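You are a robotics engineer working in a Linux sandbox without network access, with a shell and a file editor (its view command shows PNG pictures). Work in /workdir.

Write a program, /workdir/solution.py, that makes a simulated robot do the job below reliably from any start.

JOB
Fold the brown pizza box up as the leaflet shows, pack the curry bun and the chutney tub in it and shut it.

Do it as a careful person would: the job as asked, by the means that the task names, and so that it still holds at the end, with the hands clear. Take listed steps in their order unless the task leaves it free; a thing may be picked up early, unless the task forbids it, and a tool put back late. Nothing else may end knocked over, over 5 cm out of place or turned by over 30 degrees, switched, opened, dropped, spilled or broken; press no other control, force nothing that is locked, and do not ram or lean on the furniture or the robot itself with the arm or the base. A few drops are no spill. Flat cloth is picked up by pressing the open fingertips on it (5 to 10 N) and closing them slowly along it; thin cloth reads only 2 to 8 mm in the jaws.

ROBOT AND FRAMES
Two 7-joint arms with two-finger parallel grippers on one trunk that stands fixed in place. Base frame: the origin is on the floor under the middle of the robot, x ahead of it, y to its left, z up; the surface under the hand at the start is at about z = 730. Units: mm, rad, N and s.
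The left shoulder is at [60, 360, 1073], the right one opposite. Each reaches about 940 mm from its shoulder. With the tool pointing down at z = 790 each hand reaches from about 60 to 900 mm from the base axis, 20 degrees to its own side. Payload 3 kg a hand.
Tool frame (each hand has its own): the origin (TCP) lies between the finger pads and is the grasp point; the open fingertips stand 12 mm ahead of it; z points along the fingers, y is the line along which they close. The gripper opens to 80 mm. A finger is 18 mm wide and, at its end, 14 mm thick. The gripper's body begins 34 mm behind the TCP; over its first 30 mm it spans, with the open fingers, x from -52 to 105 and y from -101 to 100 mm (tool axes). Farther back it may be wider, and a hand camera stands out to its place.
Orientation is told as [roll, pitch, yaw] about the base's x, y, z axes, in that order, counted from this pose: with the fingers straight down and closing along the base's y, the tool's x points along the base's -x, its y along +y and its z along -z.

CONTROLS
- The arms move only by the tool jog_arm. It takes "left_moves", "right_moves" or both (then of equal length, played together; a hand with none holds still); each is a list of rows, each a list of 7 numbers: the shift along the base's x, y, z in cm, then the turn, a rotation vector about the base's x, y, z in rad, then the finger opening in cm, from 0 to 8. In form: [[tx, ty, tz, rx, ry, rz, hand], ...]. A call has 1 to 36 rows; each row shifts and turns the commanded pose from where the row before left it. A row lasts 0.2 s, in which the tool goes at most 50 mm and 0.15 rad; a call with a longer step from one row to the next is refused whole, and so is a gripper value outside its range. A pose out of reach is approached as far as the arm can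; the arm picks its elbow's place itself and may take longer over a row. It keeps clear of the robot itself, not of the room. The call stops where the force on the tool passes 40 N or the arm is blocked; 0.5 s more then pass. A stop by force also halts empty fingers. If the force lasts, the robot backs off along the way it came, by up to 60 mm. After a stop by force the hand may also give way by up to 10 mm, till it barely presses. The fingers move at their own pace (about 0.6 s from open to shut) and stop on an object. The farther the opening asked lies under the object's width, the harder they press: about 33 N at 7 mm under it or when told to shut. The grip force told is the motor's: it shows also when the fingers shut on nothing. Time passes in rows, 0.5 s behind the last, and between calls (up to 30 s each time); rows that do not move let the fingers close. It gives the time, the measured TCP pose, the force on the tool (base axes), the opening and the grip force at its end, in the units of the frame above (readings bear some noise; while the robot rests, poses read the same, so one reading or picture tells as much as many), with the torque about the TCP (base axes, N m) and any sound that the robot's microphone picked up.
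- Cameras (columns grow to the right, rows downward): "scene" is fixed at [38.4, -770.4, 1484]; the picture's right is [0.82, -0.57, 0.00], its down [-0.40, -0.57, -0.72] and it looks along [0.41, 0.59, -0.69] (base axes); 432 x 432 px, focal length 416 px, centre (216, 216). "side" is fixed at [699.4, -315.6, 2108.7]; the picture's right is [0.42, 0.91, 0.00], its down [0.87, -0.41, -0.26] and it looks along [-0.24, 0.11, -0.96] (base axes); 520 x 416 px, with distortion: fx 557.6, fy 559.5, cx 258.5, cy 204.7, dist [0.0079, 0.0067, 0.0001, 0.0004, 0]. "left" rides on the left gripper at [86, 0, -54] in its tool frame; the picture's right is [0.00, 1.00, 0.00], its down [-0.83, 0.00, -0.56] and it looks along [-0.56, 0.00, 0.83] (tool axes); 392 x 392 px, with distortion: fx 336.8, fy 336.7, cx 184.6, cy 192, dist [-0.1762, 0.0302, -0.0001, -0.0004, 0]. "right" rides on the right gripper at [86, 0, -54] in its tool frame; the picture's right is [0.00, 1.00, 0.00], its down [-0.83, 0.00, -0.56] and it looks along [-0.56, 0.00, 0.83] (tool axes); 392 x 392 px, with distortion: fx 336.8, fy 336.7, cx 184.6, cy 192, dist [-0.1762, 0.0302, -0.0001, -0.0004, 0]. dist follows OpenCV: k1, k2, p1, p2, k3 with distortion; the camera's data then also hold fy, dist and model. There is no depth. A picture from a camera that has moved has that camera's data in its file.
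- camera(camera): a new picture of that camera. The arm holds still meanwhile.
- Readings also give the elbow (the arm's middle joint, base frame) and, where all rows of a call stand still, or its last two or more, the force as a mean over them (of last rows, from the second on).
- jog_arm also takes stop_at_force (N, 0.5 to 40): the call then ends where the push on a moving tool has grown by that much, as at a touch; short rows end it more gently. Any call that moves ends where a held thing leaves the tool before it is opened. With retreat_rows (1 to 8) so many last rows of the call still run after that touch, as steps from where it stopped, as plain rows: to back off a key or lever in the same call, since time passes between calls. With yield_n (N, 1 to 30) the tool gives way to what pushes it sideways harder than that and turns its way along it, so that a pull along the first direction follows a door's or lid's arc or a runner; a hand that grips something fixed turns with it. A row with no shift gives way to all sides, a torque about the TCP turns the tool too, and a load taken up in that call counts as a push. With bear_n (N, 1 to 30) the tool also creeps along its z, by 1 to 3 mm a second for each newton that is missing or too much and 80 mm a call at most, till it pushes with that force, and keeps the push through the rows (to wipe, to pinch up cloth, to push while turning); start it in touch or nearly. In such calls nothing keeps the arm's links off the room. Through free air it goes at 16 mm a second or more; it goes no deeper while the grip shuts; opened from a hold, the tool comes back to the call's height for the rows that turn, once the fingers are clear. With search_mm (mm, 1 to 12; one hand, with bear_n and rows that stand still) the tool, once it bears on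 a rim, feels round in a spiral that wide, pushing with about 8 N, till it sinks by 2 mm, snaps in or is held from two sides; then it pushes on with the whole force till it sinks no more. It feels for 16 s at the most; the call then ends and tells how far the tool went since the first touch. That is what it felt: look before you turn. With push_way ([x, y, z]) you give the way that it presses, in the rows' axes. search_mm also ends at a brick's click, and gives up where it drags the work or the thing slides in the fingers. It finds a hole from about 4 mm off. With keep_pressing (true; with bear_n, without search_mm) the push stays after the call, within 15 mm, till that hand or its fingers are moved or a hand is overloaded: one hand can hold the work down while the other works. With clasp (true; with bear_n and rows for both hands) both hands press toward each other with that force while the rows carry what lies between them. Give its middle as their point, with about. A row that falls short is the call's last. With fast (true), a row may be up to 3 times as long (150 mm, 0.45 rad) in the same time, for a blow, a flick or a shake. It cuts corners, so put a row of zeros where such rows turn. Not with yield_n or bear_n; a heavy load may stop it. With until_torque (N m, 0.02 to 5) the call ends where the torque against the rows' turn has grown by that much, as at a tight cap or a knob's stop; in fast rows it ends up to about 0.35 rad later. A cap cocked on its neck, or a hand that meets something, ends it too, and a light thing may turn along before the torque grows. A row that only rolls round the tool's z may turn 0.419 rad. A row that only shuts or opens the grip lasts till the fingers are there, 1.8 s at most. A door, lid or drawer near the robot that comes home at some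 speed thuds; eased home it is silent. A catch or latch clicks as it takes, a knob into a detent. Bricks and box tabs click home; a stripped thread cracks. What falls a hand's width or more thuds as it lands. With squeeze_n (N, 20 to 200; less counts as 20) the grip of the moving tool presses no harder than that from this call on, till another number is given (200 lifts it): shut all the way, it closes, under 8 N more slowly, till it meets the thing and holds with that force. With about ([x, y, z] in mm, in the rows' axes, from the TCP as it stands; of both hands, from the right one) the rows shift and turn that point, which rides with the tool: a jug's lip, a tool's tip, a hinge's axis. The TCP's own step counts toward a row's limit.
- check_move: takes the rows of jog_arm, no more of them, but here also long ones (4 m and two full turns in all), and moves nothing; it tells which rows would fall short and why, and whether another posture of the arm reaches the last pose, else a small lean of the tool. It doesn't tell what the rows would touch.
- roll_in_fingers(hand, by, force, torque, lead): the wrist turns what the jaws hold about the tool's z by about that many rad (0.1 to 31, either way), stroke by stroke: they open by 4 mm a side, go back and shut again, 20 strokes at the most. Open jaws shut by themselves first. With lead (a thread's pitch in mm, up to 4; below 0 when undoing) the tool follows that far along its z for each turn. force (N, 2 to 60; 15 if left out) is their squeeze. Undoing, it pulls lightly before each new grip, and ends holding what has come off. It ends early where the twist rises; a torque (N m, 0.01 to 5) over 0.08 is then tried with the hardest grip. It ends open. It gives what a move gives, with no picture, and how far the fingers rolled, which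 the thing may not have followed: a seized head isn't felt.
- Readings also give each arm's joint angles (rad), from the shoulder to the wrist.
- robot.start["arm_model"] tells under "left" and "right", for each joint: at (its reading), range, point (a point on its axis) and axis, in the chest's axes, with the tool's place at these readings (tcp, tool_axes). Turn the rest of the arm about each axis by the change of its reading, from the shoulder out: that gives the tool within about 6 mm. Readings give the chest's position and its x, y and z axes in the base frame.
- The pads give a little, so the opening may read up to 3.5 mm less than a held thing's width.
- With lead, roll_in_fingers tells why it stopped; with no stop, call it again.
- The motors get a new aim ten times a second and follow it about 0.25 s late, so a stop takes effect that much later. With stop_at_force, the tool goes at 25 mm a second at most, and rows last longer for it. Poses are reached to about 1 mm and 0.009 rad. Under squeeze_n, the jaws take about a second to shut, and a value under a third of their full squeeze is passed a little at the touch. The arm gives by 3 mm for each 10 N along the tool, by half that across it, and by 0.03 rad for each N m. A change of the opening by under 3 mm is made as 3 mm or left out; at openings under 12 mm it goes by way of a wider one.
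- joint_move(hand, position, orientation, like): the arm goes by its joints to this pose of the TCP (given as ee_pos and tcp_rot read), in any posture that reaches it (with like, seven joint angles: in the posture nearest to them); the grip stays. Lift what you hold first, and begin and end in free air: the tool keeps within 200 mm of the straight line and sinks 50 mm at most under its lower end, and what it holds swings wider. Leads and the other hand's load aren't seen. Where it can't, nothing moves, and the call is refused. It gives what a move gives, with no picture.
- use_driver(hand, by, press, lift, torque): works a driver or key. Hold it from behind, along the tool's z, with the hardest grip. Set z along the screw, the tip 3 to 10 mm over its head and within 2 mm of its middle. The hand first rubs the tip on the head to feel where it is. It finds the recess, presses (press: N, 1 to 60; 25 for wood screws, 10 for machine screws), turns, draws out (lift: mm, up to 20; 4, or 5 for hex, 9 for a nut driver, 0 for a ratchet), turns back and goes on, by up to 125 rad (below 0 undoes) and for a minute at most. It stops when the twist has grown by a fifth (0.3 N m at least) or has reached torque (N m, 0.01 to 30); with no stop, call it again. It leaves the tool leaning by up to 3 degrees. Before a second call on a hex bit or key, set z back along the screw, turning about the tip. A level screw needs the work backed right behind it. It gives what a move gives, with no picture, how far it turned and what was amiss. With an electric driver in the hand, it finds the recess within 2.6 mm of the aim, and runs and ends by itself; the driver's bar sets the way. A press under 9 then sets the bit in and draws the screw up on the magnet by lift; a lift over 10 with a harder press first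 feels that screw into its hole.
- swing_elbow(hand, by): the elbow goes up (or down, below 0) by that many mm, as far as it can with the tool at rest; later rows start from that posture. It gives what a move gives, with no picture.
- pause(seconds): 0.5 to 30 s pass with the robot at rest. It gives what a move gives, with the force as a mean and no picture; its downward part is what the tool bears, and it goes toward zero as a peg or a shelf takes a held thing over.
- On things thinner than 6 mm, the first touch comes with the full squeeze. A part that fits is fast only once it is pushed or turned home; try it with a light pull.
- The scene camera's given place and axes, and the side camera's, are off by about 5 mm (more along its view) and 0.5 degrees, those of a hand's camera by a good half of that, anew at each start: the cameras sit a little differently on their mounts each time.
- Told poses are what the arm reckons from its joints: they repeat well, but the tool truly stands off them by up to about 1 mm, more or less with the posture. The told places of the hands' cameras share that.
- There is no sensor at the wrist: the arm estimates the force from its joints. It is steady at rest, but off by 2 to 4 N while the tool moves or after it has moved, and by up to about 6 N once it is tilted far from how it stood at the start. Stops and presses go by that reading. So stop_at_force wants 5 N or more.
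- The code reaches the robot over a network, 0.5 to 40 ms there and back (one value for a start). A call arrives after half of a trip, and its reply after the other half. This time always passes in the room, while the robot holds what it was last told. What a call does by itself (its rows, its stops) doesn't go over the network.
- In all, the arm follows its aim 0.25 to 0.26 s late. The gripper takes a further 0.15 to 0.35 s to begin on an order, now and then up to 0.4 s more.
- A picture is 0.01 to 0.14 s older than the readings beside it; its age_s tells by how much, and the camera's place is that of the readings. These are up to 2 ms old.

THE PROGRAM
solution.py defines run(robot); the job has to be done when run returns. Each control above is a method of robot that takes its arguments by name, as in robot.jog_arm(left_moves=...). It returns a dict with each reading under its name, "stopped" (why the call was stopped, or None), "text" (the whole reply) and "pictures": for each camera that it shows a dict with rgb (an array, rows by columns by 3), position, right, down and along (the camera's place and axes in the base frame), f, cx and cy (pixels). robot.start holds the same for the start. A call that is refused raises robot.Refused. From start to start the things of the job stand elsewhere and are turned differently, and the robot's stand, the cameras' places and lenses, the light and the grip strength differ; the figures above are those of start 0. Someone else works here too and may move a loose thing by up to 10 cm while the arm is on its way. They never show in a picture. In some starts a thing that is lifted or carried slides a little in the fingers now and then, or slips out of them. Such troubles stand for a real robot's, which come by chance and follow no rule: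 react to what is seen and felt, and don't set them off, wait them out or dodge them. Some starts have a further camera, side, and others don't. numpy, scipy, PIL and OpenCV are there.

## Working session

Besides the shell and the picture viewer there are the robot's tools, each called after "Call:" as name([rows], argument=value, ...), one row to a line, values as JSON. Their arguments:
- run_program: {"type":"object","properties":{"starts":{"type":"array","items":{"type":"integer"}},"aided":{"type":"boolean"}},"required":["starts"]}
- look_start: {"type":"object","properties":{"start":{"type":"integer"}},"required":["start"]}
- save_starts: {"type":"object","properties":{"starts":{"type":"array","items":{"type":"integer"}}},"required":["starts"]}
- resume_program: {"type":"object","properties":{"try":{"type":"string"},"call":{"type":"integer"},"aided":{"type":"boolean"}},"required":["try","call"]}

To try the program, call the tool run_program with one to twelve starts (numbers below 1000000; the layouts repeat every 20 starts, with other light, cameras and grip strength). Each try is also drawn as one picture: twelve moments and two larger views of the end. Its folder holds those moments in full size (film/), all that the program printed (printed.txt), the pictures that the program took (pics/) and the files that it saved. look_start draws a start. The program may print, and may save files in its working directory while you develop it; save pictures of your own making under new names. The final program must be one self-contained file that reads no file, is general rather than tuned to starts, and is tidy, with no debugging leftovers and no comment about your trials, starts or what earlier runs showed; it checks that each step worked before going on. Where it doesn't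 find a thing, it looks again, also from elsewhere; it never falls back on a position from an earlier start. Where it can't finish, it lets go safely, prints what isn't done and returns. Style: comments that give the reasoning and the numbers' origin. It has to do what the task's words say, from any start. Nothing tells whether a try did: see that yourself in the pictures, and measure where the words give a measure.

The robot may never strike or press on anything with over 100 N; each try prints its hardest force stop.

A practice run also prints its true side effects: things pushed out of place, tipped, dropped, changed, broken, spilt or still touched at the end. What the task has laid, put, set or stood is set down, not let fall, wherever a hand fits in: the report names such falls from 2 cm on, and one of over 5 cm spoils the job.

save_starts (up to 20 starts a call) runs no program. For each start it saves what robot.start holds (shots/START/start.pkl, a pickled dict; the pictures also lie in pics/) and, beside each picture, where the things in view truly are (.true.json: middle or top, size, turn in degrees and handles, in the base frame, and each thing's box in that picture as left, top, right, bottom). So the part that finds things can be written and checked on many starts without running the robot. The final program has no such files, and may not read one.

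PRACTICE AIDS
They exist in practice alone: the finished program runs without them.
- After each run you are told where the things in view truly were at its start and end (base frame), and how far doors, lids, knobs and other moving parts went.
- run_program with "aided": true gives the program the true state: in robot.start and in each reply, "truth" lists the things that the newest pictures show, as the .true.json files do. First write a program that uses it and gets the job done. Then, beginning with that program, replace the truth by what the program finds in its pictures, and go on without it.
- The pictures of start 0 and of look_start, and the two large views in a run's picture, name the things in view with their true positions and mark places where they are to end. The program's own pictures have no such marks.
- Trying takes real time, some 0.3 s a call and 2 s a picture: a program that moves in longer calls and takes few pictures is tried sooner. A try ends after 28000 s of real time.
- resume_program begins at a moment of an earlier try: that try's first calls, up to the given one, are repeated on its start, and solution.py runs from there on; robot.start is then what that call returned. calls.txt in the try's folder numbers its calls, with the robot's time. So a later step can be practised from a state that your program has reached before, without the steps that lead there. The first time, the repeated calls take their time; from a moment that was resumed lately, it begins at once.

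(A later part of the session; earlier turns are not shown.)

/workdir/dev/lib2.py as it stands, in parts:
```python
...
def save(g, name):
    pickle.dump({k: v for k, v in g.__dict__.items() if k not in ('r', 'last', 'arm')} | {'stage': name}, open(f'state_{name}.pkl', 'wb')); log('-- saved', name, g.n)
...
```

View /workdir/tmp/a.png

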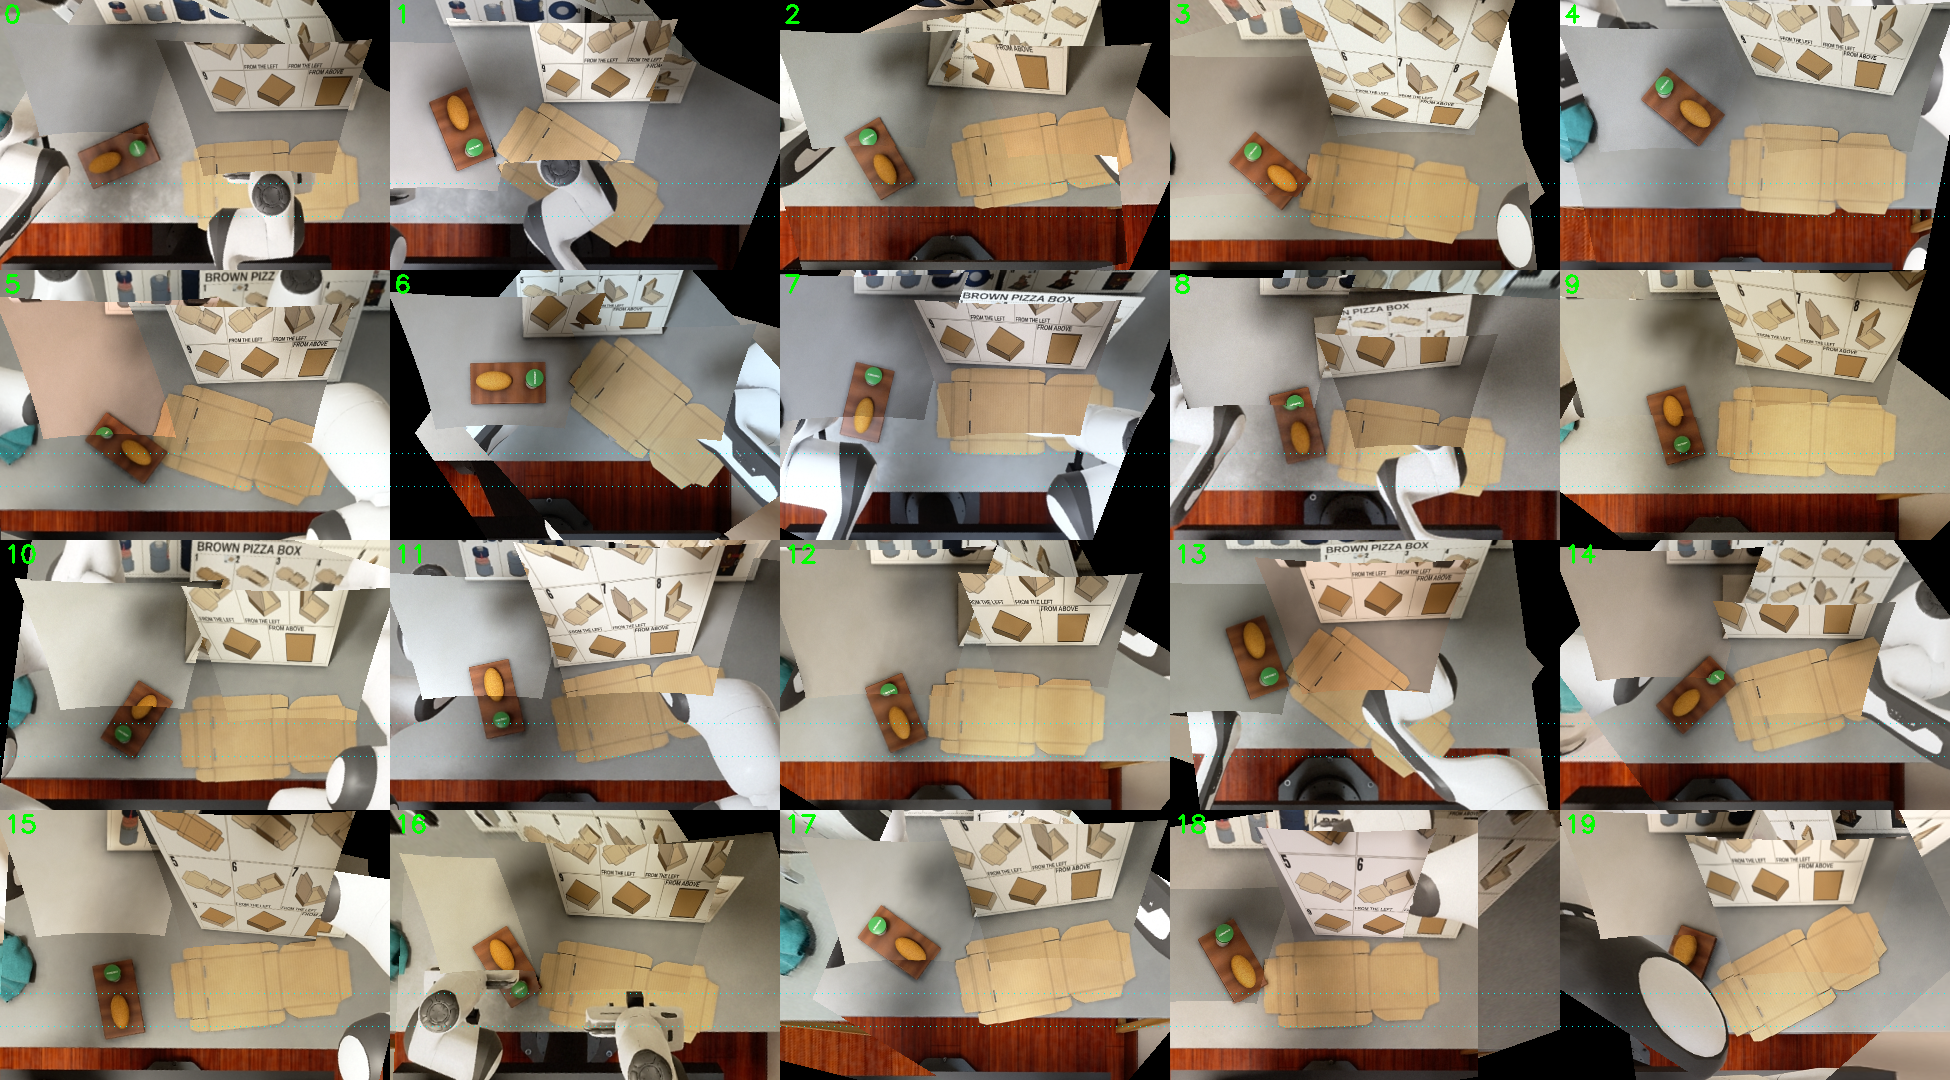

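```bash
cd /workdir; ls pics runs/002_start0/pics runs/003_start0/pics | head -60; cat runs/052_start4/log.txt | tail -50; for i in 013 017 020 027 030 033 043; do echo == $i; cat runs/${i}_start4/log.txt | cut -c1-170 | head -60; done
```

```text
pics:

runs/002_start0/pics:
000_left.json
000_left.png
000_right.json
000_right.png
000_scene.json
000_scene.png
000_side.json
000_side.png
002_right.json
002_right.png
004_right.json
004_right.png
006_right.json
006_right.png
009_right.json
009_right.png
011_right.json
011_right.png
013_right.json
013_right.png
015_right.json
015_right.png
018_right.json
018_right.png
020_right.json
020_right.png
022_right.json
022_right.png

runs/003_start0/pics:
000_left.json
000_left.png
000_right.json
000_right.png
000_scene.json
000_scene.png
000_side.json
000_side.png
005_left.json
005_left.png
010_left.json
010_left.png
011_scene.json
011_scene.png
038_scene.json
038_scene.png
[234] hold -5.0: L[ 0.1 54.5  2.8] F[-5.6  5.9 18.7] Rw=92
-- saved base 234
[238] pinch 2.9: R[   0.  -309.8   16.1] F[ 0.5 -1.3  0.7]
[239] lift 40: L[ 0.7 54.5  2.8] F[-2.9  1.  15.8] R[  -0.6 -256.7  155. ] F[ 0.4 -0.2 -1.2] bw=30 lid=13 fl=48
[240] lift 70: L[ 1.  53.8  2.9] F[-2.8  0.4 17.2] R[  -0.5 -163.9  218.9] F[-0.4 -0.4 -3.2] box[ 1.2 -1.9  1.7] 0/0 Rbe=87 bw=62 lid=10 fl=27
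[241] back: R[   0.3 -281.2  118.4] F[ 1.  -1.8  1.1] Rbe=86 bw=27 lid=1 fl=69
[243] free: R[   0.5 -274.4  167.3] F[-0.2 -0.2 -1.2] bw=20 lid=-1
-- saved lid1 243
[247] 103: R[ -0.5 -66.  196.7] F[-1.1 -1.9  0.2] Rbe=90 bw=91 lid=12
[249] back: R[  -0.6 -296.4  112.9] F[-0.2 -1.1 -0.2] Rbe=86 bw=42 lid=-0
[250] off:
-- saved dwell 250
[254] stop: L[-0.5 97.4 45.4] F[-0.3  1.6 -2.5]
left sw 16 [0.101, 0.674, 0.454, 2.157, 1.649, 0.695, 0.374] right sw 73 [1.127, -1.297, -1.768, 2.592, -1.084, 0.97, -1.166]
[256] 70: R[  -0.1 -209.6  164.7] F[ 0.1 -1.3 -0.1] box[0.6 4.1 1.7] 0/0 Rbe=87 bw=66 lid=3
[257] 100: R[  -0.1 -111.9  174.6] F[-0.5 -1.8  0.1] box[1.6 4.2 0.7] 1/0 Rbe=90 bw=91 lid=8
[258] 120: R[ -0.2 -70.  138.7] F[ 0.8 -1.6  0.8] box[0.6 4.1 1.7] 0/0 lid=28
[259] 135: R[  0.3 -64.1  95.7] F[-0.9 -2.1  0.9] box[0.6 4.1 0.7] 0/0 lid=43
[260] 150: R[ -0.1 -66.3  68.1] F[ 0.5 -1.5  1.9] box[0.6 4.1 0.7] 0/0 lid=58
[261] 160: R[ -0.  -57.8  57.9] F[-0.1 -2.6  0.7] box[0.6 5.1 0.7] 0/0 lid=68
[262] 165: R[ -0.2 -56.9  51.6] F[ 0.2 -1.1  1.3] box[0.6 4.1 0.7] 0/0 lid=73
-- saved shut2 263
[264] 76: R[ -0.1 -54.7  50.3] F[ 0.5 -0.9  0.7] box[0.6 4.1 0.7] 0/0 lid=75
[267] flap 95: L[-0.3 95.  57.5] F[-0.4  1.8 -2. ] R[ -0.2 -54.8  50.4] F[ 0.4 -1.5  0.3] box[0.6 4.1 0.7] 0/0 fl=84
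[268] flap 90: L[ 0.3 90.5 56.9] F[-0.2  2.8 -1.9] R[ -0.1 -54.8  50.5] F[ 0.5 -1.6  0.2] box[0.8 2.1 0.7] 0/0 fl=88
[269] flap 86: L[-0.2 86.7 57.2] F[ 0.4  3.6 -2.4] R[ -0.1 -55.   50.5] F[ 0.6 -2.1  0.3] lid=76 fl=95
[270] flap 83: L[-0.  83.9 56.4] F[ 0.1  4.1 -3.5] R[ -0.1 -55.   50.6] F[ 0.2 -2.7  0.9] fl=102
[271] 79: L[ 0.1 84.3 56.5] F[ 0.3  4.9 -3.7] R[  0.1 -54.9  47.1] F[ 0.3 -4.2  3.8] lid=79 fl=103
[272] 82: L[-0.1 84.9 56.5] F[ 0.3  5.9 -3.8] R[  0.6 -55.3  43.8] F[-1.8 -5.4  4.8] bw=89 lid=82
[273] left off: box[0.8 2.1 0.7] 0/0 fl=92
[274] 86: R[ -0.3 -54.2  37.2] F[-0.  -1.   1.9] box[0.8 2.1 0.7] 0/0 lid=88 fl=91
[275] 90: R[ -0.6 -54.   33. ] F[-0.2 -1.1  2.5] box[-0.2  2.   0.7] 0/0 Lbe=98 lid=91 fl=89
[276] 94: R[ -0.4 -53.8  28.7] F[-0.1 -0.6  6.1] box[0.8 2.1 0.7] 0/0 lid=93 fl=87
[278] off: L[ -0.1 124.8  58.4] F[ 0.7  1.7 -2.8] R[ -0.1 -58.4  41.3] F[ 0.4 -0.6 -1.1] Ls=90
[280] later:
-- saved shut3 281
== 013
posture right [1.47, -0.96, -1.49, 2.69, -1.2, 1.06, -0.57] err 0.0 [1.459, -0.899, -1.478, 2.695, -1.171, 1.012, -0.59] None
posture left [-0.3, 0.68, 1.15, 2.13, -0.83, 0.89, -0.27] err 0.0 [-0.283, 0.646, 1.122, 2.135, -0.796, 0.867, -0.291] None
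[None, None, None, None, 'iw', 'wt', 'bw', 'fw', 'lid', 'Lbe', 'Rbe', 'Lfe', 'Rfe', 'Lw', 'Rw', 'Ls']
-- saved begin 4
[6] press: L[ -0.3 150.2 150.4] F[-0.7  0.4 -0.2] R[  0.1 -54.9   2.8] F[-3.7 -6.1 24.2] box[0.  0.  0.7] 177/0 
[9] down: L[97.2 58.   2.5] F[-0.1  0.4  1.9] R[  0.2 -54.8   2.8] F[-3.  -5.7 23.9] box[0.  0.  0.7] 177/0 
[10] preload: L[87.7 59.2  2.6] F[ 6.9 -0.2 -0.2] R[  0.3 -54.3   2.5] F[-3.6 -4.7 24. ] box[-1.  -0.1  0.7] 177/0 
[11] lift: L[74.4 57.9 32.7] F[ 0.4  0.  -1. ] R[  0.2 -54.1   2.5] F[-3.7 -4.6 24.2] box[-1.1  0.9  0.7] 178/0 
[12] again: L[85.  58.5  5.3] F[-1.2 -0.5 -0.7] R[  0.2 -54.    2.5] F[-3.4 -3.9 23.8] box[-1.1  0.9  0.7] 178/0 
[13] over: L[30.8 58.1 33.9] F[-1.2 -0.7 -0.6] R[  0.3 -54.    2.5] F[-3.4 -4.2 23.7] box[-1.1  0.9  0.7] 178/0 
[14] cycles: L[30.4 59.3 33.2] F[-1.1 -0.5 -0.5] R[  0.4 -53.9   2.5] F[-2.9 -4.1 23.4] box[-1.1  0.9  0.7] 178/0 
[15] rest: L[77.  58.6 82.7] F[-1.1 -1.  -0.7] R[  0.4 -53.9   2.5] F[-2.7 -3.7 23.3] box[-1.1  0.9  0.7] 178/0 
[18] down: L[-96.5  58.7   2.2] F[-1.2 -0.2 -0.6] R[  0.5 -53.8   2.5] F[-2.5 -3.2 23.6] box[-1.1  0.9  0.7] 178/0 
[19] preload: L[-88.4  59.2   1.4] F[-9.6  3.2  1.1] R[  1.8 -54.1   2.8] F[ 0.9 -3.5 22.9] box[1.  0.1 0.7] 177/0 
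[20] lift: L[-74.4  59.4  32. ] F[-1.9  0.6 -1.7] R[  2.5 -54.1   2.7] F[ 2.7 -2.4 22.8] box[2.  0.1 0.7] 177/0 Rs=4
[21] again: L[-87.   58.7   4.8] F[-4.8  0.  -1.5] R[  2.6 -54.1   2.7] F[ 2.6 -2.4 22.6] box[2.  0.1 0.7] 177/0 Rs=4
[22] over: L[-31.8  57.6  35.5] F[-4.9  0.3  3.7] R[  3.8 -54.4   2.9] F[ 7.4 -2.4 21.3] box[ 5.  -0.7  0.7] 176/0 Rs=107
[23] cycles: L[-31.3  57.1  34.8] F[-4.9  1.5  3.7] R[  3.3 -54.1   2.6] F[ 5.5 -2.5 22.1] box[4.  0.2 0.7] 176/0 Rs=110
[24] rest: L[-76.4  58.   82.8] F[-1.2 -0.2 -0.6] R[  3.2 -54.1   2.6] F[ 5.1 -2.4 22.2] box[4.  0.2 0.7] 176/0 Rs=57
-- saved sides 24
[28] left holds: L[ 0.4 54.6  2.8] F[-2.3  4.3 13.2] R[   0.  -130.2   80.1] F[-1.2  0.  -0.9] box[ 4.  -0.8  0.7] 176/0 Rs=57
[30] by ear: R[ 124.5 -123.9   26.4] F[-0.5  0.6  0.3] box[ 4.  -0.8  0.7] 176/0 Rs=57
[31] ear 30: R[  94.9 -128.3   30.5] F[-1.2 -0.1 -1.2] box[ 4.  -0.8  0.7] 176/0 Rs=57
[32] ear 60: R[  74.5 -120.4   33.6] F[-0.3 -0.8  0.2] box[ 4.  -0.8  0.7] 176/0 Rs=57
[33] ear 90: R[ 61.  -98.4  34.9] F[-0.4 -1.1 -0.3] box[ 4.  -0.8  0.7] 176/0 Rs=57
[34] ear 105: R[ 58.8 -91.9  34.4] F[-0.6 -0.6 -0.6] box[ 4.  -0.8  0.7] 176/0 Rs=57
[35] ear 118: R[ 58.  -85.6  33.7] F[ 0.4 -0.5  0. ] box[ 4.  -0.8  0.7] 176/0 Rs=57
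[36] ear 125: R[ 57.7 -81.4  33. ] F[-0.5 -0.9 -0.4] box[ 4.  -0.8  0.7] 176/0 Rs=57
[37] ear rest: R[  86.5 -131.8   82.5] F[-0.   0.1 -0.5] box[ 4.  -0.8  0.7] 176/0 Rs=57
[39] by ear: R[-124.9 -124.3   26.5] F[-0.7 -0.1  1.9] box[ 4.  -0.8  0.7] 176/0 Rs=57
[40] ear 30: R[ -95.  -128.4   31.1] F[-2.2 -1.2 -1. ] box[ 4.  -0.8  0.7] 176/0 Rs=72 Rbe=28
[41] ear 60: R[ -73.9 -120.2   34. ] F[-1.8 -0.2  1.1] box[ 4.  -0.8  0.7] 176/0 Rs=72 Rbe=60
[42] ear 90: R[-61.4 -98.3  34.3] F[-1.1 -0.8  0. ] box[ 4.  -0.8  0.7] 176/0 Rs=67 Rbe=91
[43] ear 105: R[-59.7 -91.9  34.4] F[-1.1 -2.   0.2] box[ 4.  -0.8  0.7] 176/0 Rs=65 Rbe=104
[44] ear 118: R[-58.4 -85.1  33.7] F[-0.5 -2.2  0.2] box[ 4.  -0.8  0.7] 176/0 Rs=64 Rbe=118
[45] ear 125: R[-58.  -81.7  33.4] F[ 0.4 -1.2 -0.4] box[ 4.  -0.8  0.7] 176/0 Rs=59 Rbe=122
!! short right row 6 (row 6: joint 4 at its end (1 is at the shoulder); short by 3.0 mm and 0.0 rad)
[46] ear rest: R[ -87.8 -131.3   62.5] F[-1.3 -0.4 -0.7] box[ 4.  -0.8  0.7] 176/0 Rs=54 Rbe=62
-- saved back_ears 46
[50] right holds: L[ -0.  130.   79.4] F[-0.8 -0.5  0.1] R[  0.4 -50.    3. ] F[-3.4  1.7 14.6] box[ 4.  -0.8  0.7] 176/0 Rs=54 Rbe=62
[52] by ear: L[125.1 123.8  25.8] F[-1.3  0.2  0.2] box[ 4.  -0.8  0.7] 176/0 Rs=54 Rbe=62
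[53] ear 30: L[ 95.6 128.8  29.9] F[-1.8 -0.3 -2.3] box[ 4.  -0.8  0.7] 176/0 Rs=54 Rbe=62
[54] ear 60: L[ 74.4 121.   33.1] F[-0.6  1.5 -0.6] box[ 4.  -0.8  0.7] 176/0 Rs=54 Rbe=62
[55] ear 90: L[62.2 98.2 34. ] F[ 0.3 -0.8 -0.6] box[ 4.  -0.8  0.7] 176/0 Rs=54 Rbe=62
[56] ear 105: L[58.7 92.3 33.4] F[-0.1  0.2 -0.6] box[ 4.  -0.8  0.7] 176/0 Rs=54 Rbe=62
[57] ear 118: L[58.4 85.9 32.6] F[-0.1 -0.  -1. ] box[ 4.  -0.8  0.7] 176/0 Rs=54 Rbe=62
[58] ear 125: L[58.3 81.7 32.4] F[-1.  -0.1 -0.8] box[ 4.  -0.8  0.7] 176/0 Rs=54 Rbe=62
[59] ear rest: L[ 87.7 132.2  82. ] F[-0.3  0.3 -1.1] box[ 4.  -0.8  0.7] 176/0 Rs=54 Rbe=62
!! short left row 3 (row 3: the arm would meet the other arm; short by 18.0 mm and 0.0 rad)
!! short left row 1 (row 1: the arm would meet the other arm; short by 19.0 mm and 0.0 rad)
[61] by ear: L[ -0.6 129.2  79.2] F[ 0.6 -0.3 -1. ] box[ 4.  -0.8  0.7] 176/0 Rs=54 Rbe=62
!! short left row 1 (row 1: the arm would meet the other arm; short by 9.0 mm and 0.0 rad)
[62] ear 30: L[ -0.6 129.2  79.2] F[ 0.6 -0.2 -0.9] box[ 4.  -0.8  0.7] 176/0 Rs=54 Rbe=62
!! short left row 1 (row 1: the arm would meet the other arm; short by 9.0 mm and 0.0 rad)
[63] ear 60: L[ -0.6 129.2  79.2] F[ 0.7 -0.2 -0.9] box[ 4.  -0.8  0.7] 176/0 Rs=54 Rbe=62
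!! short left row 1 (row 1: the arm would meet the other arm; short by 9.0 mm and 0.0 rad)
[64] ear 90: L[ -0.6 129.2  79.2] F[ 0.7 -0.3 -1. ] box[ 4.  -0.8  0.7] 176/0 Rs=54 Rbe=62
!! short left row 1 (row 1: the arm would meet the other arm; short by 9.0 mm and 0.0 rad)
[65] ear 105: L[ -0.6 129.2  79.2] F[ 0.7 -0.3 -1. ] box[ 4.  -0.8  0.7] 176/0 Rs=54 Rbe=62
!! short left row 1 (row 1: the arm would meet the other arm; short by 9.0 mm and 0.0 rad)
== 017
[6] press: L[ -0.2 149.9 150.5] F[-0.8  0.7 -0.2] R[  0.1 -55.4   2.8] F[-4.7 -6.9 30.5] box[0.  0.  0.7] 177/0 
[11] lift: L[70.9 58.2 29.6] F[ 0.  -0.5 -0.1] R[ -0.9 -53.8   2.5] F[-6.8 -4.5 30.4] box[-2.   0.9  0.7] 178/0 Ls=5
[13] over: L[29.4 57.6 34.5] F[3.1 0.4 5.1] R[ -0.2 -53.6   2.6] F[-7.2 -0.6 29.8] box[-2.1  1.9  0.7] 179/0 Ls=117
[14] cycles: L[32.3 58.4 34.3] F[13.3 -2.7  0.7] R[  1.1 -55.5   2.6] F[-7.1  0.6 29.9] box[1.  0.  0.7] 179/0 Ls=117
[15] cycles: L[31.8 58.4 34.3] F[12.8 -2.1  0.5] R[  0.3 -55.5   2.6] F[-6.3  0.3 29.5] box[0.  0.  0.7] 179/0 Ls=117
[16] rest: L[76.3 58.2 83.9] F[-1.4  0.1 -0.7] R[  0.4 -55.5   2.7] F[-5.8  0.3 29. ] box[0.  0.  0.7] 179/0 Ls=65
[21] lift: L[-74.9  58.1  28.1] F[-7.7  4.8 -2.6] R[  3.4 -56.7   2.7] F[ 1.3 -0.7 28.8] box[ 4.  -1.9  0.7] 177/0 Ls=65 Rs=39
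[23] over: L[-30.3  57.3  33.2] F[-9.3  1.9  4.7] R[  1.6 -54.8   2.6] F[ 2.9 -0.2 28. ] box[1.  0.1 0.7] 177/0 Ls=65 Rs=119
[24] cycles: L[-30.8  57.5  33.8] F[-10.7   3.3   2.6] R[  0.6 -54.8   2.6] F[ 2.3 -0.2 28.4] box[0.  0.  0.7] 177/0 Ls=65 Rs=119
[25] cycles: L[-30.3  57.4  34.2] F[-12.    2.6   6.2] R[  0.6 -54.8   2.6] F[ 2.4 -0.6 28.8] box[0.  0.  0.7] 177/0 Ls=65 Rs=119
[26] rest: L[-76.3  58.   83.8] F[-0.1 -0.4 -1.6] R[  0.6 -54.8   2.7] F[ 1.9 -1.  28.5] box[0.  0.  0.7] 177/0 Ls=65 Rs=67
-- saved sides 26
[30] left holds: L[ 1.5 70.   2.8] F[-1.   1.2  8.5] R[  -0.  -129.9   79.6] F[-0.3 -0.5  0.7] box[-1.  -0.1  0.7] 177/0 Ls=65 Rs=67
[32] ear 120: R[ 57.5 -84.6  33. ] F[ 1.2 -1.5  0. ] box[-0.9 -1.1  0.7] 177/0 Ls=70 Rs=67 Lbe=122
[33] ear rest: R[  87.2 -132.3   72.1] F[ 0.1 -1.1 -0.7] box[-0.9 -1.1  0.7] 177/0 Ls=62 Rs=67 Lbe=62
!! short right row 11 (row 11: the arm would meet the other arm; short by 7.0 mm and 0.0 rad)
[35] ear 120: R[ -63.3 -104.2   34. ] F[-1.7 -1.   0.5] box[ 0.1 -1.   0.7] 177/0 Ls=62 Rs=80 Lbe=62 Rbe=85
[36] ear rest: R[ -88.  -131.6   72.5] F[ 0.5 -1.1  0. ] box[ 0.1 -1.   0.7] 177/0 Ls=62 Rs=67 Lbe=62 Rbe=43
-- saved back_ears 36
posture right [1.38, -0.96, -1.48, 2.69, -1.21, 1.06, -0.65] err 0.0 [1.374, -0.902, -1.477, 2.698, -1.166, 1.014, -0.675] None
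[41] right holds: L[  0.5 160.1  82.1] F[-0.7 -0.2  0.1] R[ -0.1 -55.4   2.9] F[-2.9 -6.2 20.2] box[-1.  -0.1  0.7] 177/0 Ls=62 Rs=67 Lbe=62 Rbe=43
[43] ear 105: L[60.  92.2 35.5] F[-0.4  1.2 -0.6] box[0.  0.  0.7] 177/0 Ls=77 Rs=67 Lfe=109 Lbe=62 Rbe=43
[44] ear rest: L[ 87.9 132.4  74.6] F[-0.4  0.4 -1.4] box[0.  0.  0.7] 177/0 Ls=64 Rs=67 Lfe=54 Lbe=62 Rbe=43
[46] ear 105: L[-59.   92.6  35.7] F[-1.   2.4 -0.3] box[0.  0.  0.7] 177/0 Ls=64 Rs=79 Lfe=54 Rfe=105 Lbe=62 Rbe=43
[47] ear rest: L[-86.7 132.8  74.5] F[-0.7 -0.1  0. ] box[0.  0.  0.7] 177/0 Ls=64 Rs=66 Lfe=54 Rfe=51 Lbe=61 Rbe=43
[50] ears done: L[  0.8 200.3 122.2] F[-0.5  0.1 -0.4] R[  0.3 -54.9   2.9] F[-2.5 -5.2 21.1] box[0.  0.  0.7] 177/0 Ls=64 Rs=66 Lfe=54 Rfe=51 Lbe=61 Rbe=43
-- saved front_ears 50
[53] pre: L[  1.1 190.9   0. ] F[-2.2 15.5  7. ] R[  0.4 -55.2   2.9] F[-1.5 -6.1 20. ] box[0.  0.  0.7] 177/0 Ls=64 Rs=66 Lfe=54 Rfe=51 Lbe=61 Rbe=43
[54] lift 15: L[  1.6 186.4  22. ] F[-0.8  8.9 -0.2] box[ 0.1 -1.   0.7] 177/0 Ls=64 Rs=66 Lfe=54 Rfe=51 Lbe=61 Rbe=43 fw=8 wt=8 iw=8
[55] lift 30: L[  1.5 176.4  43.9] F[ 0.6  4.4 -0.4] box[ 0.1 -1.   0.7] 177/0 Ls=64 Rs=66 Lfe=54 Rfe=51 Lbe=61 Rbe=43 fw=20 wt=12 iw=11
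[56] lift 45: L[  0.7 162.   63.5] F[-1.6  4.2  0.7] box[ 0.1 -1.   0.7] 177/0 Ls=63 Rs=62 Lfe=55 Rfe=54 Lbe=61 Rbe=43 fw=36 wt=11 iw=10
[57] rest: L[  1.  188.9   6.7] F[-1.   5.2  0.3] box[0.  0.  0.7] 177/0 Ls=63 Rs=62 Lfe=54 Rfe=51 Lbe=61 Rbe=43 fw=11
[58] up 30: L[  1.2 180.   32.1] F[-1.6  8.8  2. ] box[0.  0.  0.7] 177/0 Ls=63 Rs=62 Lfe=54 Rfe=51 Lbe=61 Rbe=43 fw=23 wt=6 iw=5
[59] up 50: L[  1.2 159.8  56.6] F[-2.   4.8  0.6] box[ 0.1 -1.   0.7] 177/0 Ls=62 Rs=60 Lfe=55 Rfe=54 Lbe=61 Rbe=43 fw=37 wt=13 iw=12
[60] up 70: L[  1.1 132.8  72.3] F[-0.9  3.   1.8] box[0.  0.  0.7] 177/0 Ls=58 Rs=58 Lfe=70 Rfe=70 Lbe=61 Rbe=43 fw=58 wt=12 iw=11
[61] up 90: L[  0.5 103.   77.7] F[-0.7  1.  -1.3] box[0.  0.  0.7] 177/0 Ls=58 Rs=58 Lfe=86 Rfe=86 Lbe=61 Rbe=43 fw=83 wt=8 iw=6
-- saved fw_lift 63
== 020
   resync left [ 1.2 -0.5  1.3]
[29] left holds: L[ -0.1 112.1   2.8] F[-6.9  7.  17.8] R[  0.3 -54.6   2.8] F[ 2.7 -0.4 28.1] box[0.  0.  0.7] 177/0 Ls=65 Rs=67
[32] ear 150: R[ 63.6 -65.8  28.4] F[-0.5 -1.   0.3] box[ 0.1 -1.   1.7] 177/0 Ls=64 Rs=67 Lbe=150
[33] cycles: R[ 63.7 -65.7  28.2] F[-1.5 -0.9  0.2] box[ 0.1 -1.   1.7] 177/0 Ls=61 Rs=67 Lbe=149
[34] ear rest: R[  91.2 -133.5   69.9] F[-0.3 -0.6  0.1] box[ 0.1 -1.   1.7] 177/0 Ls=60 Rs=67 Lbe=78
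[36] ear 150: R[-62.8 -65.7  28.7] F[-0.6 -1.  -0.1] box[ 0.1 -1.   1.7] 177/0 Ls=60 Rs=66 Lbe=78 Rbe=150
[37] ear rest: R[ -90.8 -132.3   69.9] F[-0.7 -0.9 -0.5] box[ 0.1 -1.   1.7] 177/0 Ls=60 Rs=62 Lbe=78 Rbe=76
-- saved back_ears 37
posture right [1.7, -0.96, -1.6, 2.49, -1.19, 1.08, -0.58] err 0.0 [1.703, -0.909, -1.607, 2.491, -1.152, 1.038, -0.595] None
[42] pushed: L[  0.7 111.4   2.8] F[-2.2  1.8 16.1] R[ 47.7 -45.3   7.6] F[4.6 0.9 0.9] box[0.  0.  0.7] 177/0 Ls=89 Rs=62 Lbe=78 Rbe=76
[43] prop: L[  0.6 111.3   2.8] F[-1.6  1.4 15.6] R[ 47.5 -45.5   1.5] F[ 1.4 -5.5 19.7] box[0.  0.  0.7] 177/0 Ls=88 Rs=62 Lbe=78 Rbe=76
-- saved prop 43
[46] ear 105: L[48.6 92.6 25.4] F[-0.6  1.2  0.5] box[0.  0.  0.7] 177/0 Ls=88 Rs=62 Lbe=78 Rbe=76
[47] ear rest: L[ 80.6 133.8  64.5] F[-0.7 -0.8 -0.7] box[0.  0.  0.7] 177/0 Ls=88 Rs=62 Lbe=78 Rbe=76
[49] ear 105: L[-59.6  92.4  31.8] F[-1.1  0.8  0. ] box[0.  0.  0.7] 177/0 Ls=88 Rs=78 Rfe=107 Lbe=78 Rbe=76
[50] ear rest: L[-92.4 133.5  69.3] F[-1.  -0.3 -0.6] box[0.  0.  0.7] 177/0 Ls=88 Rs=67 Rfe=53 Lbe=78 Rbe=76
[51] ears done: L[ -1.2 199.2  79.3] F[-1.2 -0.2 -1.4] R[ 47.5 -45.3   1.5] F[ 0.3 -6.2 19.9] box[0.  0.  0.7] 177/0 Ls=88 Rs=67 Rfe=53 Lbe=78 Rbe=76
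-- saved front_ears 51
!! stop stopped in row 4 (left hand): the force on the tool passed its limit at 40 N (the readings
[54] pre: L[ -0.5 190.7   0.1] F[-1.3  0.3 -0.2] R[ 46.9 -45.2   1.7] F[-0.1  0.2  2.4] box[-7.  -0.4  1.7] 177/0 Ls=69 Rs=67 Rfe=53 Lbe=78 Rbe=76 STOP stopped in row 4 (
[55] lift: L[  1.6 170.7  44.3] F[-0.   0.5 -1.3] box[-7.7 -6.4  0.7] 177/0 Ls=66 Rs=67 Rfe=53 Lbe=78 Rbe=76 fw=1
[56] rest: L[  0.9 197.4   5.9] F[-0.6  0.1 -1.3] box[-7.7 -6.4  0.7] 177/0 Ls=65 Rs=67 Rfe=53 Lbe=78 Rbe=76 fw=1
[58] lift: L[  0.9 143.7  69.4] F[ 0.1  0.3 -0.2] box[-7.6 -7.4  0.7] 177/0 Ls=65 Rs=67 Rfe=53 Lbe=78 Rbe=76 fw=1
[59] rest: L[  1.4 198.9  75.1] F[-1.2 -0.9 -0.3] box[-7.6 -7.4  0.7] 177/0 Ls=65 Rs=67 Rfe=53 Lbe=78 Rbe=76 fw=1
-- saved fw_lift 59
   resync left [ 1.2  0.1 -0.4]
[62] under: L[  0.2 204.5  15.7] F[-1.7  0.2 -0.4] R[ 55.  -37.8   1.8] F[ 0.  -0.3  1.9] box[0.  0.  0.7] 177/0 Ls=65 Rs=67 Rfe=53 Lbe=78 Rbe=76 fw=1
[63] up: L[  0.  122.4  79.2] F[-0.5  1.5 -1.4] R[ 55.  -38.    1.8] F[ 0.  -0.1  1.2] box[0.  0.  0.7] 177/0 Ls=65 Rs=67 Rfe=53 Lbe=78 Rbe=76 fw=1
-- saved fw_up 63
[64] roof 15: L[ -0.3 111.9  81.7] F[-0.8  1.3 -0.9] box[0.  0.  0.7] 177/0 Ls=65 Rs=67 Rfe=53 Lbe=78 Rbe=76 fw=1
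[65] roof 30: L[  0.2 103.2  77.9] F[-0.7  1.3 -0.9] box[0.  0.  0.7] 177/0 Ls=65 Rs=67 Rfe=53 Lbe=78 Rbe=76 fw=1
[66] roof 45: L[-0.1 95.5 72.4] F[-1.1  0.2 -0.7] box[0.  0.  0.7] 177/0 Ls=65 Rs=67 Rfe=53 Lbe=78 Rbe=76 fw=1
[67] roof 60: L[-0.2 88.9 65.5] F[-2.  -0.  -0.7] box[0.  0.  0.7] 177/0 Ls=65 Rs=67 Rfe=53 Lbe=78 Rbe=76 fw=1
[68] roof 75: L[-0.3 85.6 56.3] F[-1.4 -0.1 -0.5] box[0.  0.  0.7] 177/0 Ls=65 Rs=67 Rfe=53 Lbe=78 Rbe=76 fw=1
[69] roof 88: L[-0.  83.4 48.2] F[-0.2  0.9 -1.2] box[0.  0.  0.7] 177/0 Ls=65 Rs=67 Rfe=53 Lbe=78 Rbe=76 fw=1
-- saved roof 72
== 027
posture right [1.61, -0.96, -1.51, 2.65, -1.2, 1.07, -0.47] err 0.0 [1.602, -0.901, -1.504, 2.658, -1.169, 1.018, -0.489] None
[44] ear 105: L[58.2 91.4 32.1] F[ 0.1  1.3 -1.1] box[-0.1  1.   0.7] 177/0 Ls=76 Rs=62 Lfe=110 Lbe=78 Rbe=76
[45] ear rest: L[ 90.3 132.5  69.6] F[-0.7 -0.6 -0.4] box[-0.1  1.   0.7] 177/0 Ls=65 Rs=62 Lfe=54 Lbe=78 Rbe=76
[47] ear 105: L[-58.3  91.9  32. ] F[-0.7  2.  -0.3] box[-0.1  1.   0.7] 177/0 Ls=65 Rs=78 Lfe=54 Rfe=108 Lbe=78 Rbe=76
[48] ear rest: L[-91.6 132.9  69.6] F[-1.  -0.1  0. ] box[-0.1  1.   0.7] 177/0 Ls=65 Rs=67 Lfe=54 Rfe=54 Lbe=78 Rbe=76
[49] ears done: L[ -0.  199.1  80.5] F[-1.  -0.5 -1.8] R[  1.2 -55.1   2.6] F[-3.1 -5.8 24.7] box[-0.1  1.   0.7] 177/0 Ls=65 Rs=67 Lfe=54 Rfe=54 Lbe=78 Rbe=76
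-- saved front_ears 49
[52] bite 0.0: L[  0.4 190.9   0.1] F[-3.9 14.9  8.4] box[1.  0.1 0.7] 177/0 Ls=65 Rs=67 Lfe=54 Rfe=54 Lbe=78 Rbe=76
[53] lift: L[ -0.8 157.1  63.5] F[-0.1  0.8 -1.2] box[1.  0.1 0.7] 177/0 Ls=65 Rs=67 Lfe=54 Rfe=54 Lbe=78 Rbe=76 wt=1 iw=1
[54] rest f 1.4 lag 1.0: box[1.  0.1 0.7] 177/0 Ls=65 Rs=67 Lfe=54 Rfe=54 Lbe=78 Rbe=76 wt=1 iw=1
[55] bite 0.0: L[ -0.7 190.7   0.2] F[-6.3 15.8  8.9] box[1.  0.1 0.7] 177/0 Ls=65 Rs=67 Lfe=54 Rfe=54 Lbe=78 Rbe=76 wt=1 iw=1
[56] lift: L[  0.1 157.9  63.9] F[-1.   4.7  1.5] box[ 1.1 -0.9  0.7] 177/0 Ls=65 Rs=67 Lfe=54 Rfe=54 Lbe=78 Rbe=76 fw=30 wt=24 iw=13
[57] rest f 5.0 lag 2.1: box[ 1.1 -0.9  0.7] 177/0 Ls=65 Rs=67 Lfe=54 Rfe=54 Lbe=78 Rbe=76 fw=9 wt=7
[59] up 90: L[ -0.8 102.7  76.4] F[-1.1  1.9 -0.7] box[ 1.1 -0.9  0.7] 177/0 Ls=58 Rs=59 Lfe=84 Rfe=84 Lbe=78 Rbe=76 fw=80 wt=16 iw=6
[60] up 110: L[-0.4 77.7 73.3] F[-1.2  3.   1.4] box[ 1.1 -0.9  0.7] 177/0 Ls=59 Rs=60 Lfe=110 Rfe=110 Lbe=78 Rbe=76 fw=99 wt=16 iw=6
[61] rest: L[ -0.  201.2  70.7] F[-0.5  0.5 -1.2] R[  1.9 -56.2   2.7] F[-0.1 -5.  24.3] box[1.  0.1 0.7] 177/0 Ls=59 Rs=60 Lfe=61 Rfe=62 Lbe=78 Rbe=76 fw=46 wt=9 iw=1
-- saved fw_lift 61
[65] pinched 2.6: L[ -1.3 201.4  69.8] F[-0.4  0.3 -0.7] R[ 86.1 -65.3  10. ] F[-0.1  0.4  1.2] box[0.  0.  0.7] 177/0 Ls=89 Rs=60 Lfe=85 Rfe=56 Lbe=76 Rbe=76 fw=38 wt=8 
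[66] pressed: R[ 86.3 -65.2   9.9] F[-3.3 -1.9 17.8] box[0.  0.  0.7] 177/0 Ls=89 Rs=60 Lfe=85 Rfe=56 Lbe=76 Rbe=76 fw=38 wt=8 iw=1
-- saved prop 66
   resync left [-1.5  0.8 -0.1]
[69] roof (140, 50): L[  0.8 169.9  53.7] F[-2.9  8.1  9.9] box[0.  0.  0.7] 177/0 Ls=89 Rs=60 Lfe=85 Rfe=56 Lbe=76 Rbe=76 fw=36 wt=25 iw=14
[70] roof (120, 62): L[  0.9 149.5  64.4] F[-2.3  4.6  7.2] box[0.  0.  0.7] 177/0 Ls=89 Rs=59 Lfe=86 Rfe=65 Lbe=76 Rbe=76 fw=51 wt=28 iw=12
[71] roof (100, 72): L[  0.7 128.9  71.4] F[-0.6  1.4 -2.3] box[0.  0.  0.7] 177/0 Ls=89 Rs=59 Lfe=89 Rfe=82 Lbe=76 Rbe=76 fw=76 wt=16 iw=4
[72] roof (85, 76): L[ -0.1 113.9  75.8] F[-0.8  1.8 -0.4] box[ 0.1 -1.   0.7] 177/0 Ls=89 Rs=59 Lfe=89 Rfe=92 Lbe=76 Rbe=76 fw=88 wt=15 iw=4
[73] roof (74, 71): L[  0.6 102.8  72. ] F[-1.5  3.9  2.4] box[ 0.1 -1.   0.7] 177/0 Ls=89 Rs=59 Lfe=90 Rfe=100 Lbe=76 Rbe=76 fw=91 wt=25 iw=9
[74] roof (66, 64): L[ 0.2 94.9 65.6] F[-3.5  4.1  4.5] box[ 0.1 -1.   0.7] 177/0 Ls=89 Rs=61 Lfe=90 Rfe=109 Lbe=76 Rbe=76 fw=91 wt=40 iw=12
[75] roof (61, 57): L[ 0.5 89.9 58.2] F[-3.7  6.2  4.7] box[ 0.1 -1.   0.7] 177/0 Ls=89 Rs=66 Lfe=90 Rfe=119 Lbe=76 Rbe=76 fw=91 wt=56 iw=12
[76] roof (58, 52): L[ 0.5 87.5 54.4] F[-2.   7.4  8. ] box[ 0.1 -1.   0.7] 177/0 Ls=90 Rs=71 Lfe=90 Rfe=124 Lbe=76 Rbe=76 fw=91 wt=63 iw=12
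-- saved fw_up 76
== 030
[90] low 31.2 3.0: L[ 1.5 79.9  5.7] F[0.  1.1 2.2] box[-0.2  3.   0.7] 177/0 Ls=90 Rs=90 Lfe=90 Rfe=90 Lbe=76 Rbe=76 fw=90 wt=96 iw=51
[91] shut 9.1 19.7: L[ 0.8 83.9  4.7] F[-0.7 -0.  -1.6] box[-0.8 -4.   1.7] 177/0 Ls=88 Rs=88 Lfe=90 Rfe=90 Lbe=76 Rbe=75 fw=90 wt=71 iw=109
['time: 191.3', "left joints allow a turn about the tool's z of: [5.061, -1.396]"]
[92] open 30.0 0.0: L[ 0.8 83.9  4.7] F[-0.6 -0.  -1.6] box[-0.8 -3.   1.7] 177/0 Ls=88 Rs=88 Lfe=90 Rfe=90 Lbe=76 Rbe=75 fw=90 wt=73 iw=105
-- saved click 92
== 033
[122] hold -7.3: R[  -0.3 -298.3    2.5] F[-3.7 -5.  26.1] Ls=88 Rs=89 Rfe=90 Lbe=99 Rbe=75 fw=89 wt=81 iw=98
left sw 44 [0.443, 1.124, 0.867, 1.293, -0.864, 1.115, -0.192] right sw 50 [1.63, -0.97, -2.077, 2.536, -1.587, 0.812, -0.682]
[128] bite -1.1: L[ -74.9 -187.1    1.7] F[-15.7   6.6   6.9] box[ 4.  -0.9  0.7] -1/0
[129] lift: L[ -58.7 -186.2   22.5] F[-0.6  0.4 -0.8] box[10.  -0.8  1.7] -1/0
[130] rest f 1.1 lag 1.0: box[ 9.  -0.8  1.7] -1/0
[131] bite -1.1: L[ -72.1 -186.6    1.4] F[-12.6   6.9   7.4] box[ 9.  -0.8  1.7] -1/0
[132] lift: L[ -57.4 -185.9   21.6] F[-1.   0.3 -0.3] box[14.  -0.8  1.7] -2/0 Rw=9
[133] rest f 1.1 lag 1.2: box[13.  -0.8  1.7] -2/0
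[134] bite -1.1: L[ -70.2 -186.4    1.5] F[-9.6  4.   4.8] box[13.  -0.8  1.7] -2/0
[135] lift: L[ -61.3 -186.1   21.3] F[-9.3 -0.6 -1.7] box[14.  -0.8  1.7] -2/0 Rw=43
[136] rest f 9.5 lag 4.2: box[14.  -0.8  1.7] -2/0 Rw=17
[138] over 120: L[ -33.1 -186.2   26.9] F[-5.2  1.1  1.7] Rw=115
[139] over 135: L[ -27.3 -186.    23.5] F[-5.7  0.5  1.4] Rw=130
[140] over 150: L[ -22.2 -186.1   18.2] F[-5.8  1.4  2.5] Rw=146
[141] over 165: L[ -18.9 -186.5   13.6] F[-4.1  1.9  2.9] Rw=158
[142] rest: L[ -76.  -185.7   71.7] F[-0.5 -0.3 -0.7] R[  -0.2 -296.8    2.6] F[ 6.5 -1.4 23.5] Rw=80
-- saved wing1 142
   resync left [1.7 1.3 1.4]
[147] hold -11.1: L[  -0.1 -165.1    2.4] F[-7.2 11.8 25.6]
[153] bite -0.1: R[  72.8 -280.     2.6] F[14.1 -2.5  2.4] box[ 1.1 -0.9  1.7] -1/0
[154] lift: R[  58.  -278.6   23.1] F[-0.2 -0.4  0. ] box[ 1.1 -1.9  1.7] -1/0
[155] rest f 0.4 lag 0.8: box[ 1.1 -1.9  1.7] -1/0
[156] bite -0.1: R[  70.5 -279.5    1.9] F[13.4 -1.   0.7] box[ 1.1 -1.9  1.7] -1/0
[157] lift: R[  57.2 -278.8   22.6] F[ 0.  -0.3 -0.3] box[ 1.1 -1.9  1.7] -1/0 Lw=6
[158] rest f 0.4 lag 1.1: box[ 1.1 -1.9  1.7] -1/0
[159] bite -0.1: R[  69.4 -278.8    1.9] F[13.8 -1.2  0.6] box[ 1.2 -2.9  1.7] -2/0
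[160] lift: R[  59.6 -278.9   23.9] F[ 8.8 -0.2 -1.4] box[ 1.2 -2.9  1.7] -2/0 Lw=46
[161] rest f 8.9 lag 2.9: box[ 1.2 -2.9  1.7] -2/0 Lw=18
[163] over 120: R[  31.4 -279.2   28. ] F[ 7.3  0.  -0.7] Lw=119
[164] over 135: R[  26.3 -279.    25.1] F[ 5.9 -1.1  1. ] Lw=131
[165] over 150: R[  22.7 -279.3   21.6] F[ 7.1 -0.6  4.2] Lw=140
[166] over 165: R[  20.5 -279.    18.2] F[ 7.1 -1.9 12.7] Lw=148
[167] rest: L[   2.9 -164.9    2.6] F[-7.9  1.7 24.1] R[  74.9 -278.5   72.9] F[-0.6  0.1  0.1] Lw=77
-- saved wing2 167
[174] hold -12.5: L[   1.3 -193.2    2.8] F[-6.8  7.2 26.2] box[1.  0.1 0.7] 1/0
[177] bite 0.1: R[   0.4 -350.8    0. ] F[ -2.8 -19.6   6.4]
[178] lift: R[   0.2 -333.3   21.7] F[-0.2 -0.8 -1.4]
[179] rest f 1.6 lag 0.6:
[180] bite 0.1: R[   0.4 -350.5    0.1] F[ -1.4 -23.    6.4]
[181] lift: R[   0.1 -332.1   21.3] F[-0.9 -0.4 -0.8] box[1.9 1.1 1.7] 0/0
[182] rest f 1.2 lag 0.5: box[1.9 1.1 1.7] 0/0
[183] bite 0.1: R[   0.5 -349.9    0.1] F[ -1.7 -24.8   6.5] box[1.9 1.1 1.7] 0/0
[184] lift: R[   0.4 -331.9   21.6] F[ 0.2  0.4 -0.5] box[1.9 1.1 1.7] 0/0
[185] rest f 0.7 lag 1.0: box[1.9 1.1 1.7] 0/0
FAIL flap pry
== 043
[209] hold -12.0: L[   1.2 -160.7    2.6] F[-5.1  7.3 26.3] box[ 0.1 -2.   1.7] 0/0
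[212] 160: R[  72.5 -274.9   14.4] F[-1.1  0.2  6.7] Lw=151
[213] w 9: R[  71.6 -274.7   12.8] F[1.  0.2 7.9] Lw=154
[214] w 7: R[  70.9 -274.8   11.6] F[-3.5 -1.6 12.5] Lw=156
[215] w 5: R[  70.6 -274.8   10.4] F[-3.2 -2.3 14.4] Lw=159
[216] rest: Lw=90
[220] hold -7.4: R[   0.4 -290.3    2.5] F[-7.2 -4.  28.8]
[224] 160: L[ -74.  -174.3   15. ] F[-7.8  5.9  6.8] Rw=150
[225] w 9: L[ -72.8 -174.4   14. ] F[-10.4   6.5   9.7] Rw=152
[226] w 7: L[ -72.6 -174.5   13.1] F[-9.7  6.4 13. ]
[227] w 5: L[ -72.1 -174.5   12.4] F[-10.1   7.4  14.9] Rw=154
[228] hard: L[ -71.3 -174.7   11. ] F[-9.6  7.5 18.7] Rw=156
[229] dwell: L[ -71.  -174.9   10.8] F[-9.1  6.8 18.3]
[230] rest:
-- saved crease 232
```

```bash
cd /workdir; python3 - <<'E'
from PIL import Image
import glob
fs=sorted(glob.glob('runs/002_start0/pics/*_right.png'))[1:]
W=Image.new('RGB',(392*5,392*2))
for i,f in enumerate(fs[:10]): W.paste(Image.open(f),((i%5)*392,(i//5)*392))
W.save('tmp/a.png')
E
```

```text
(no output)
```

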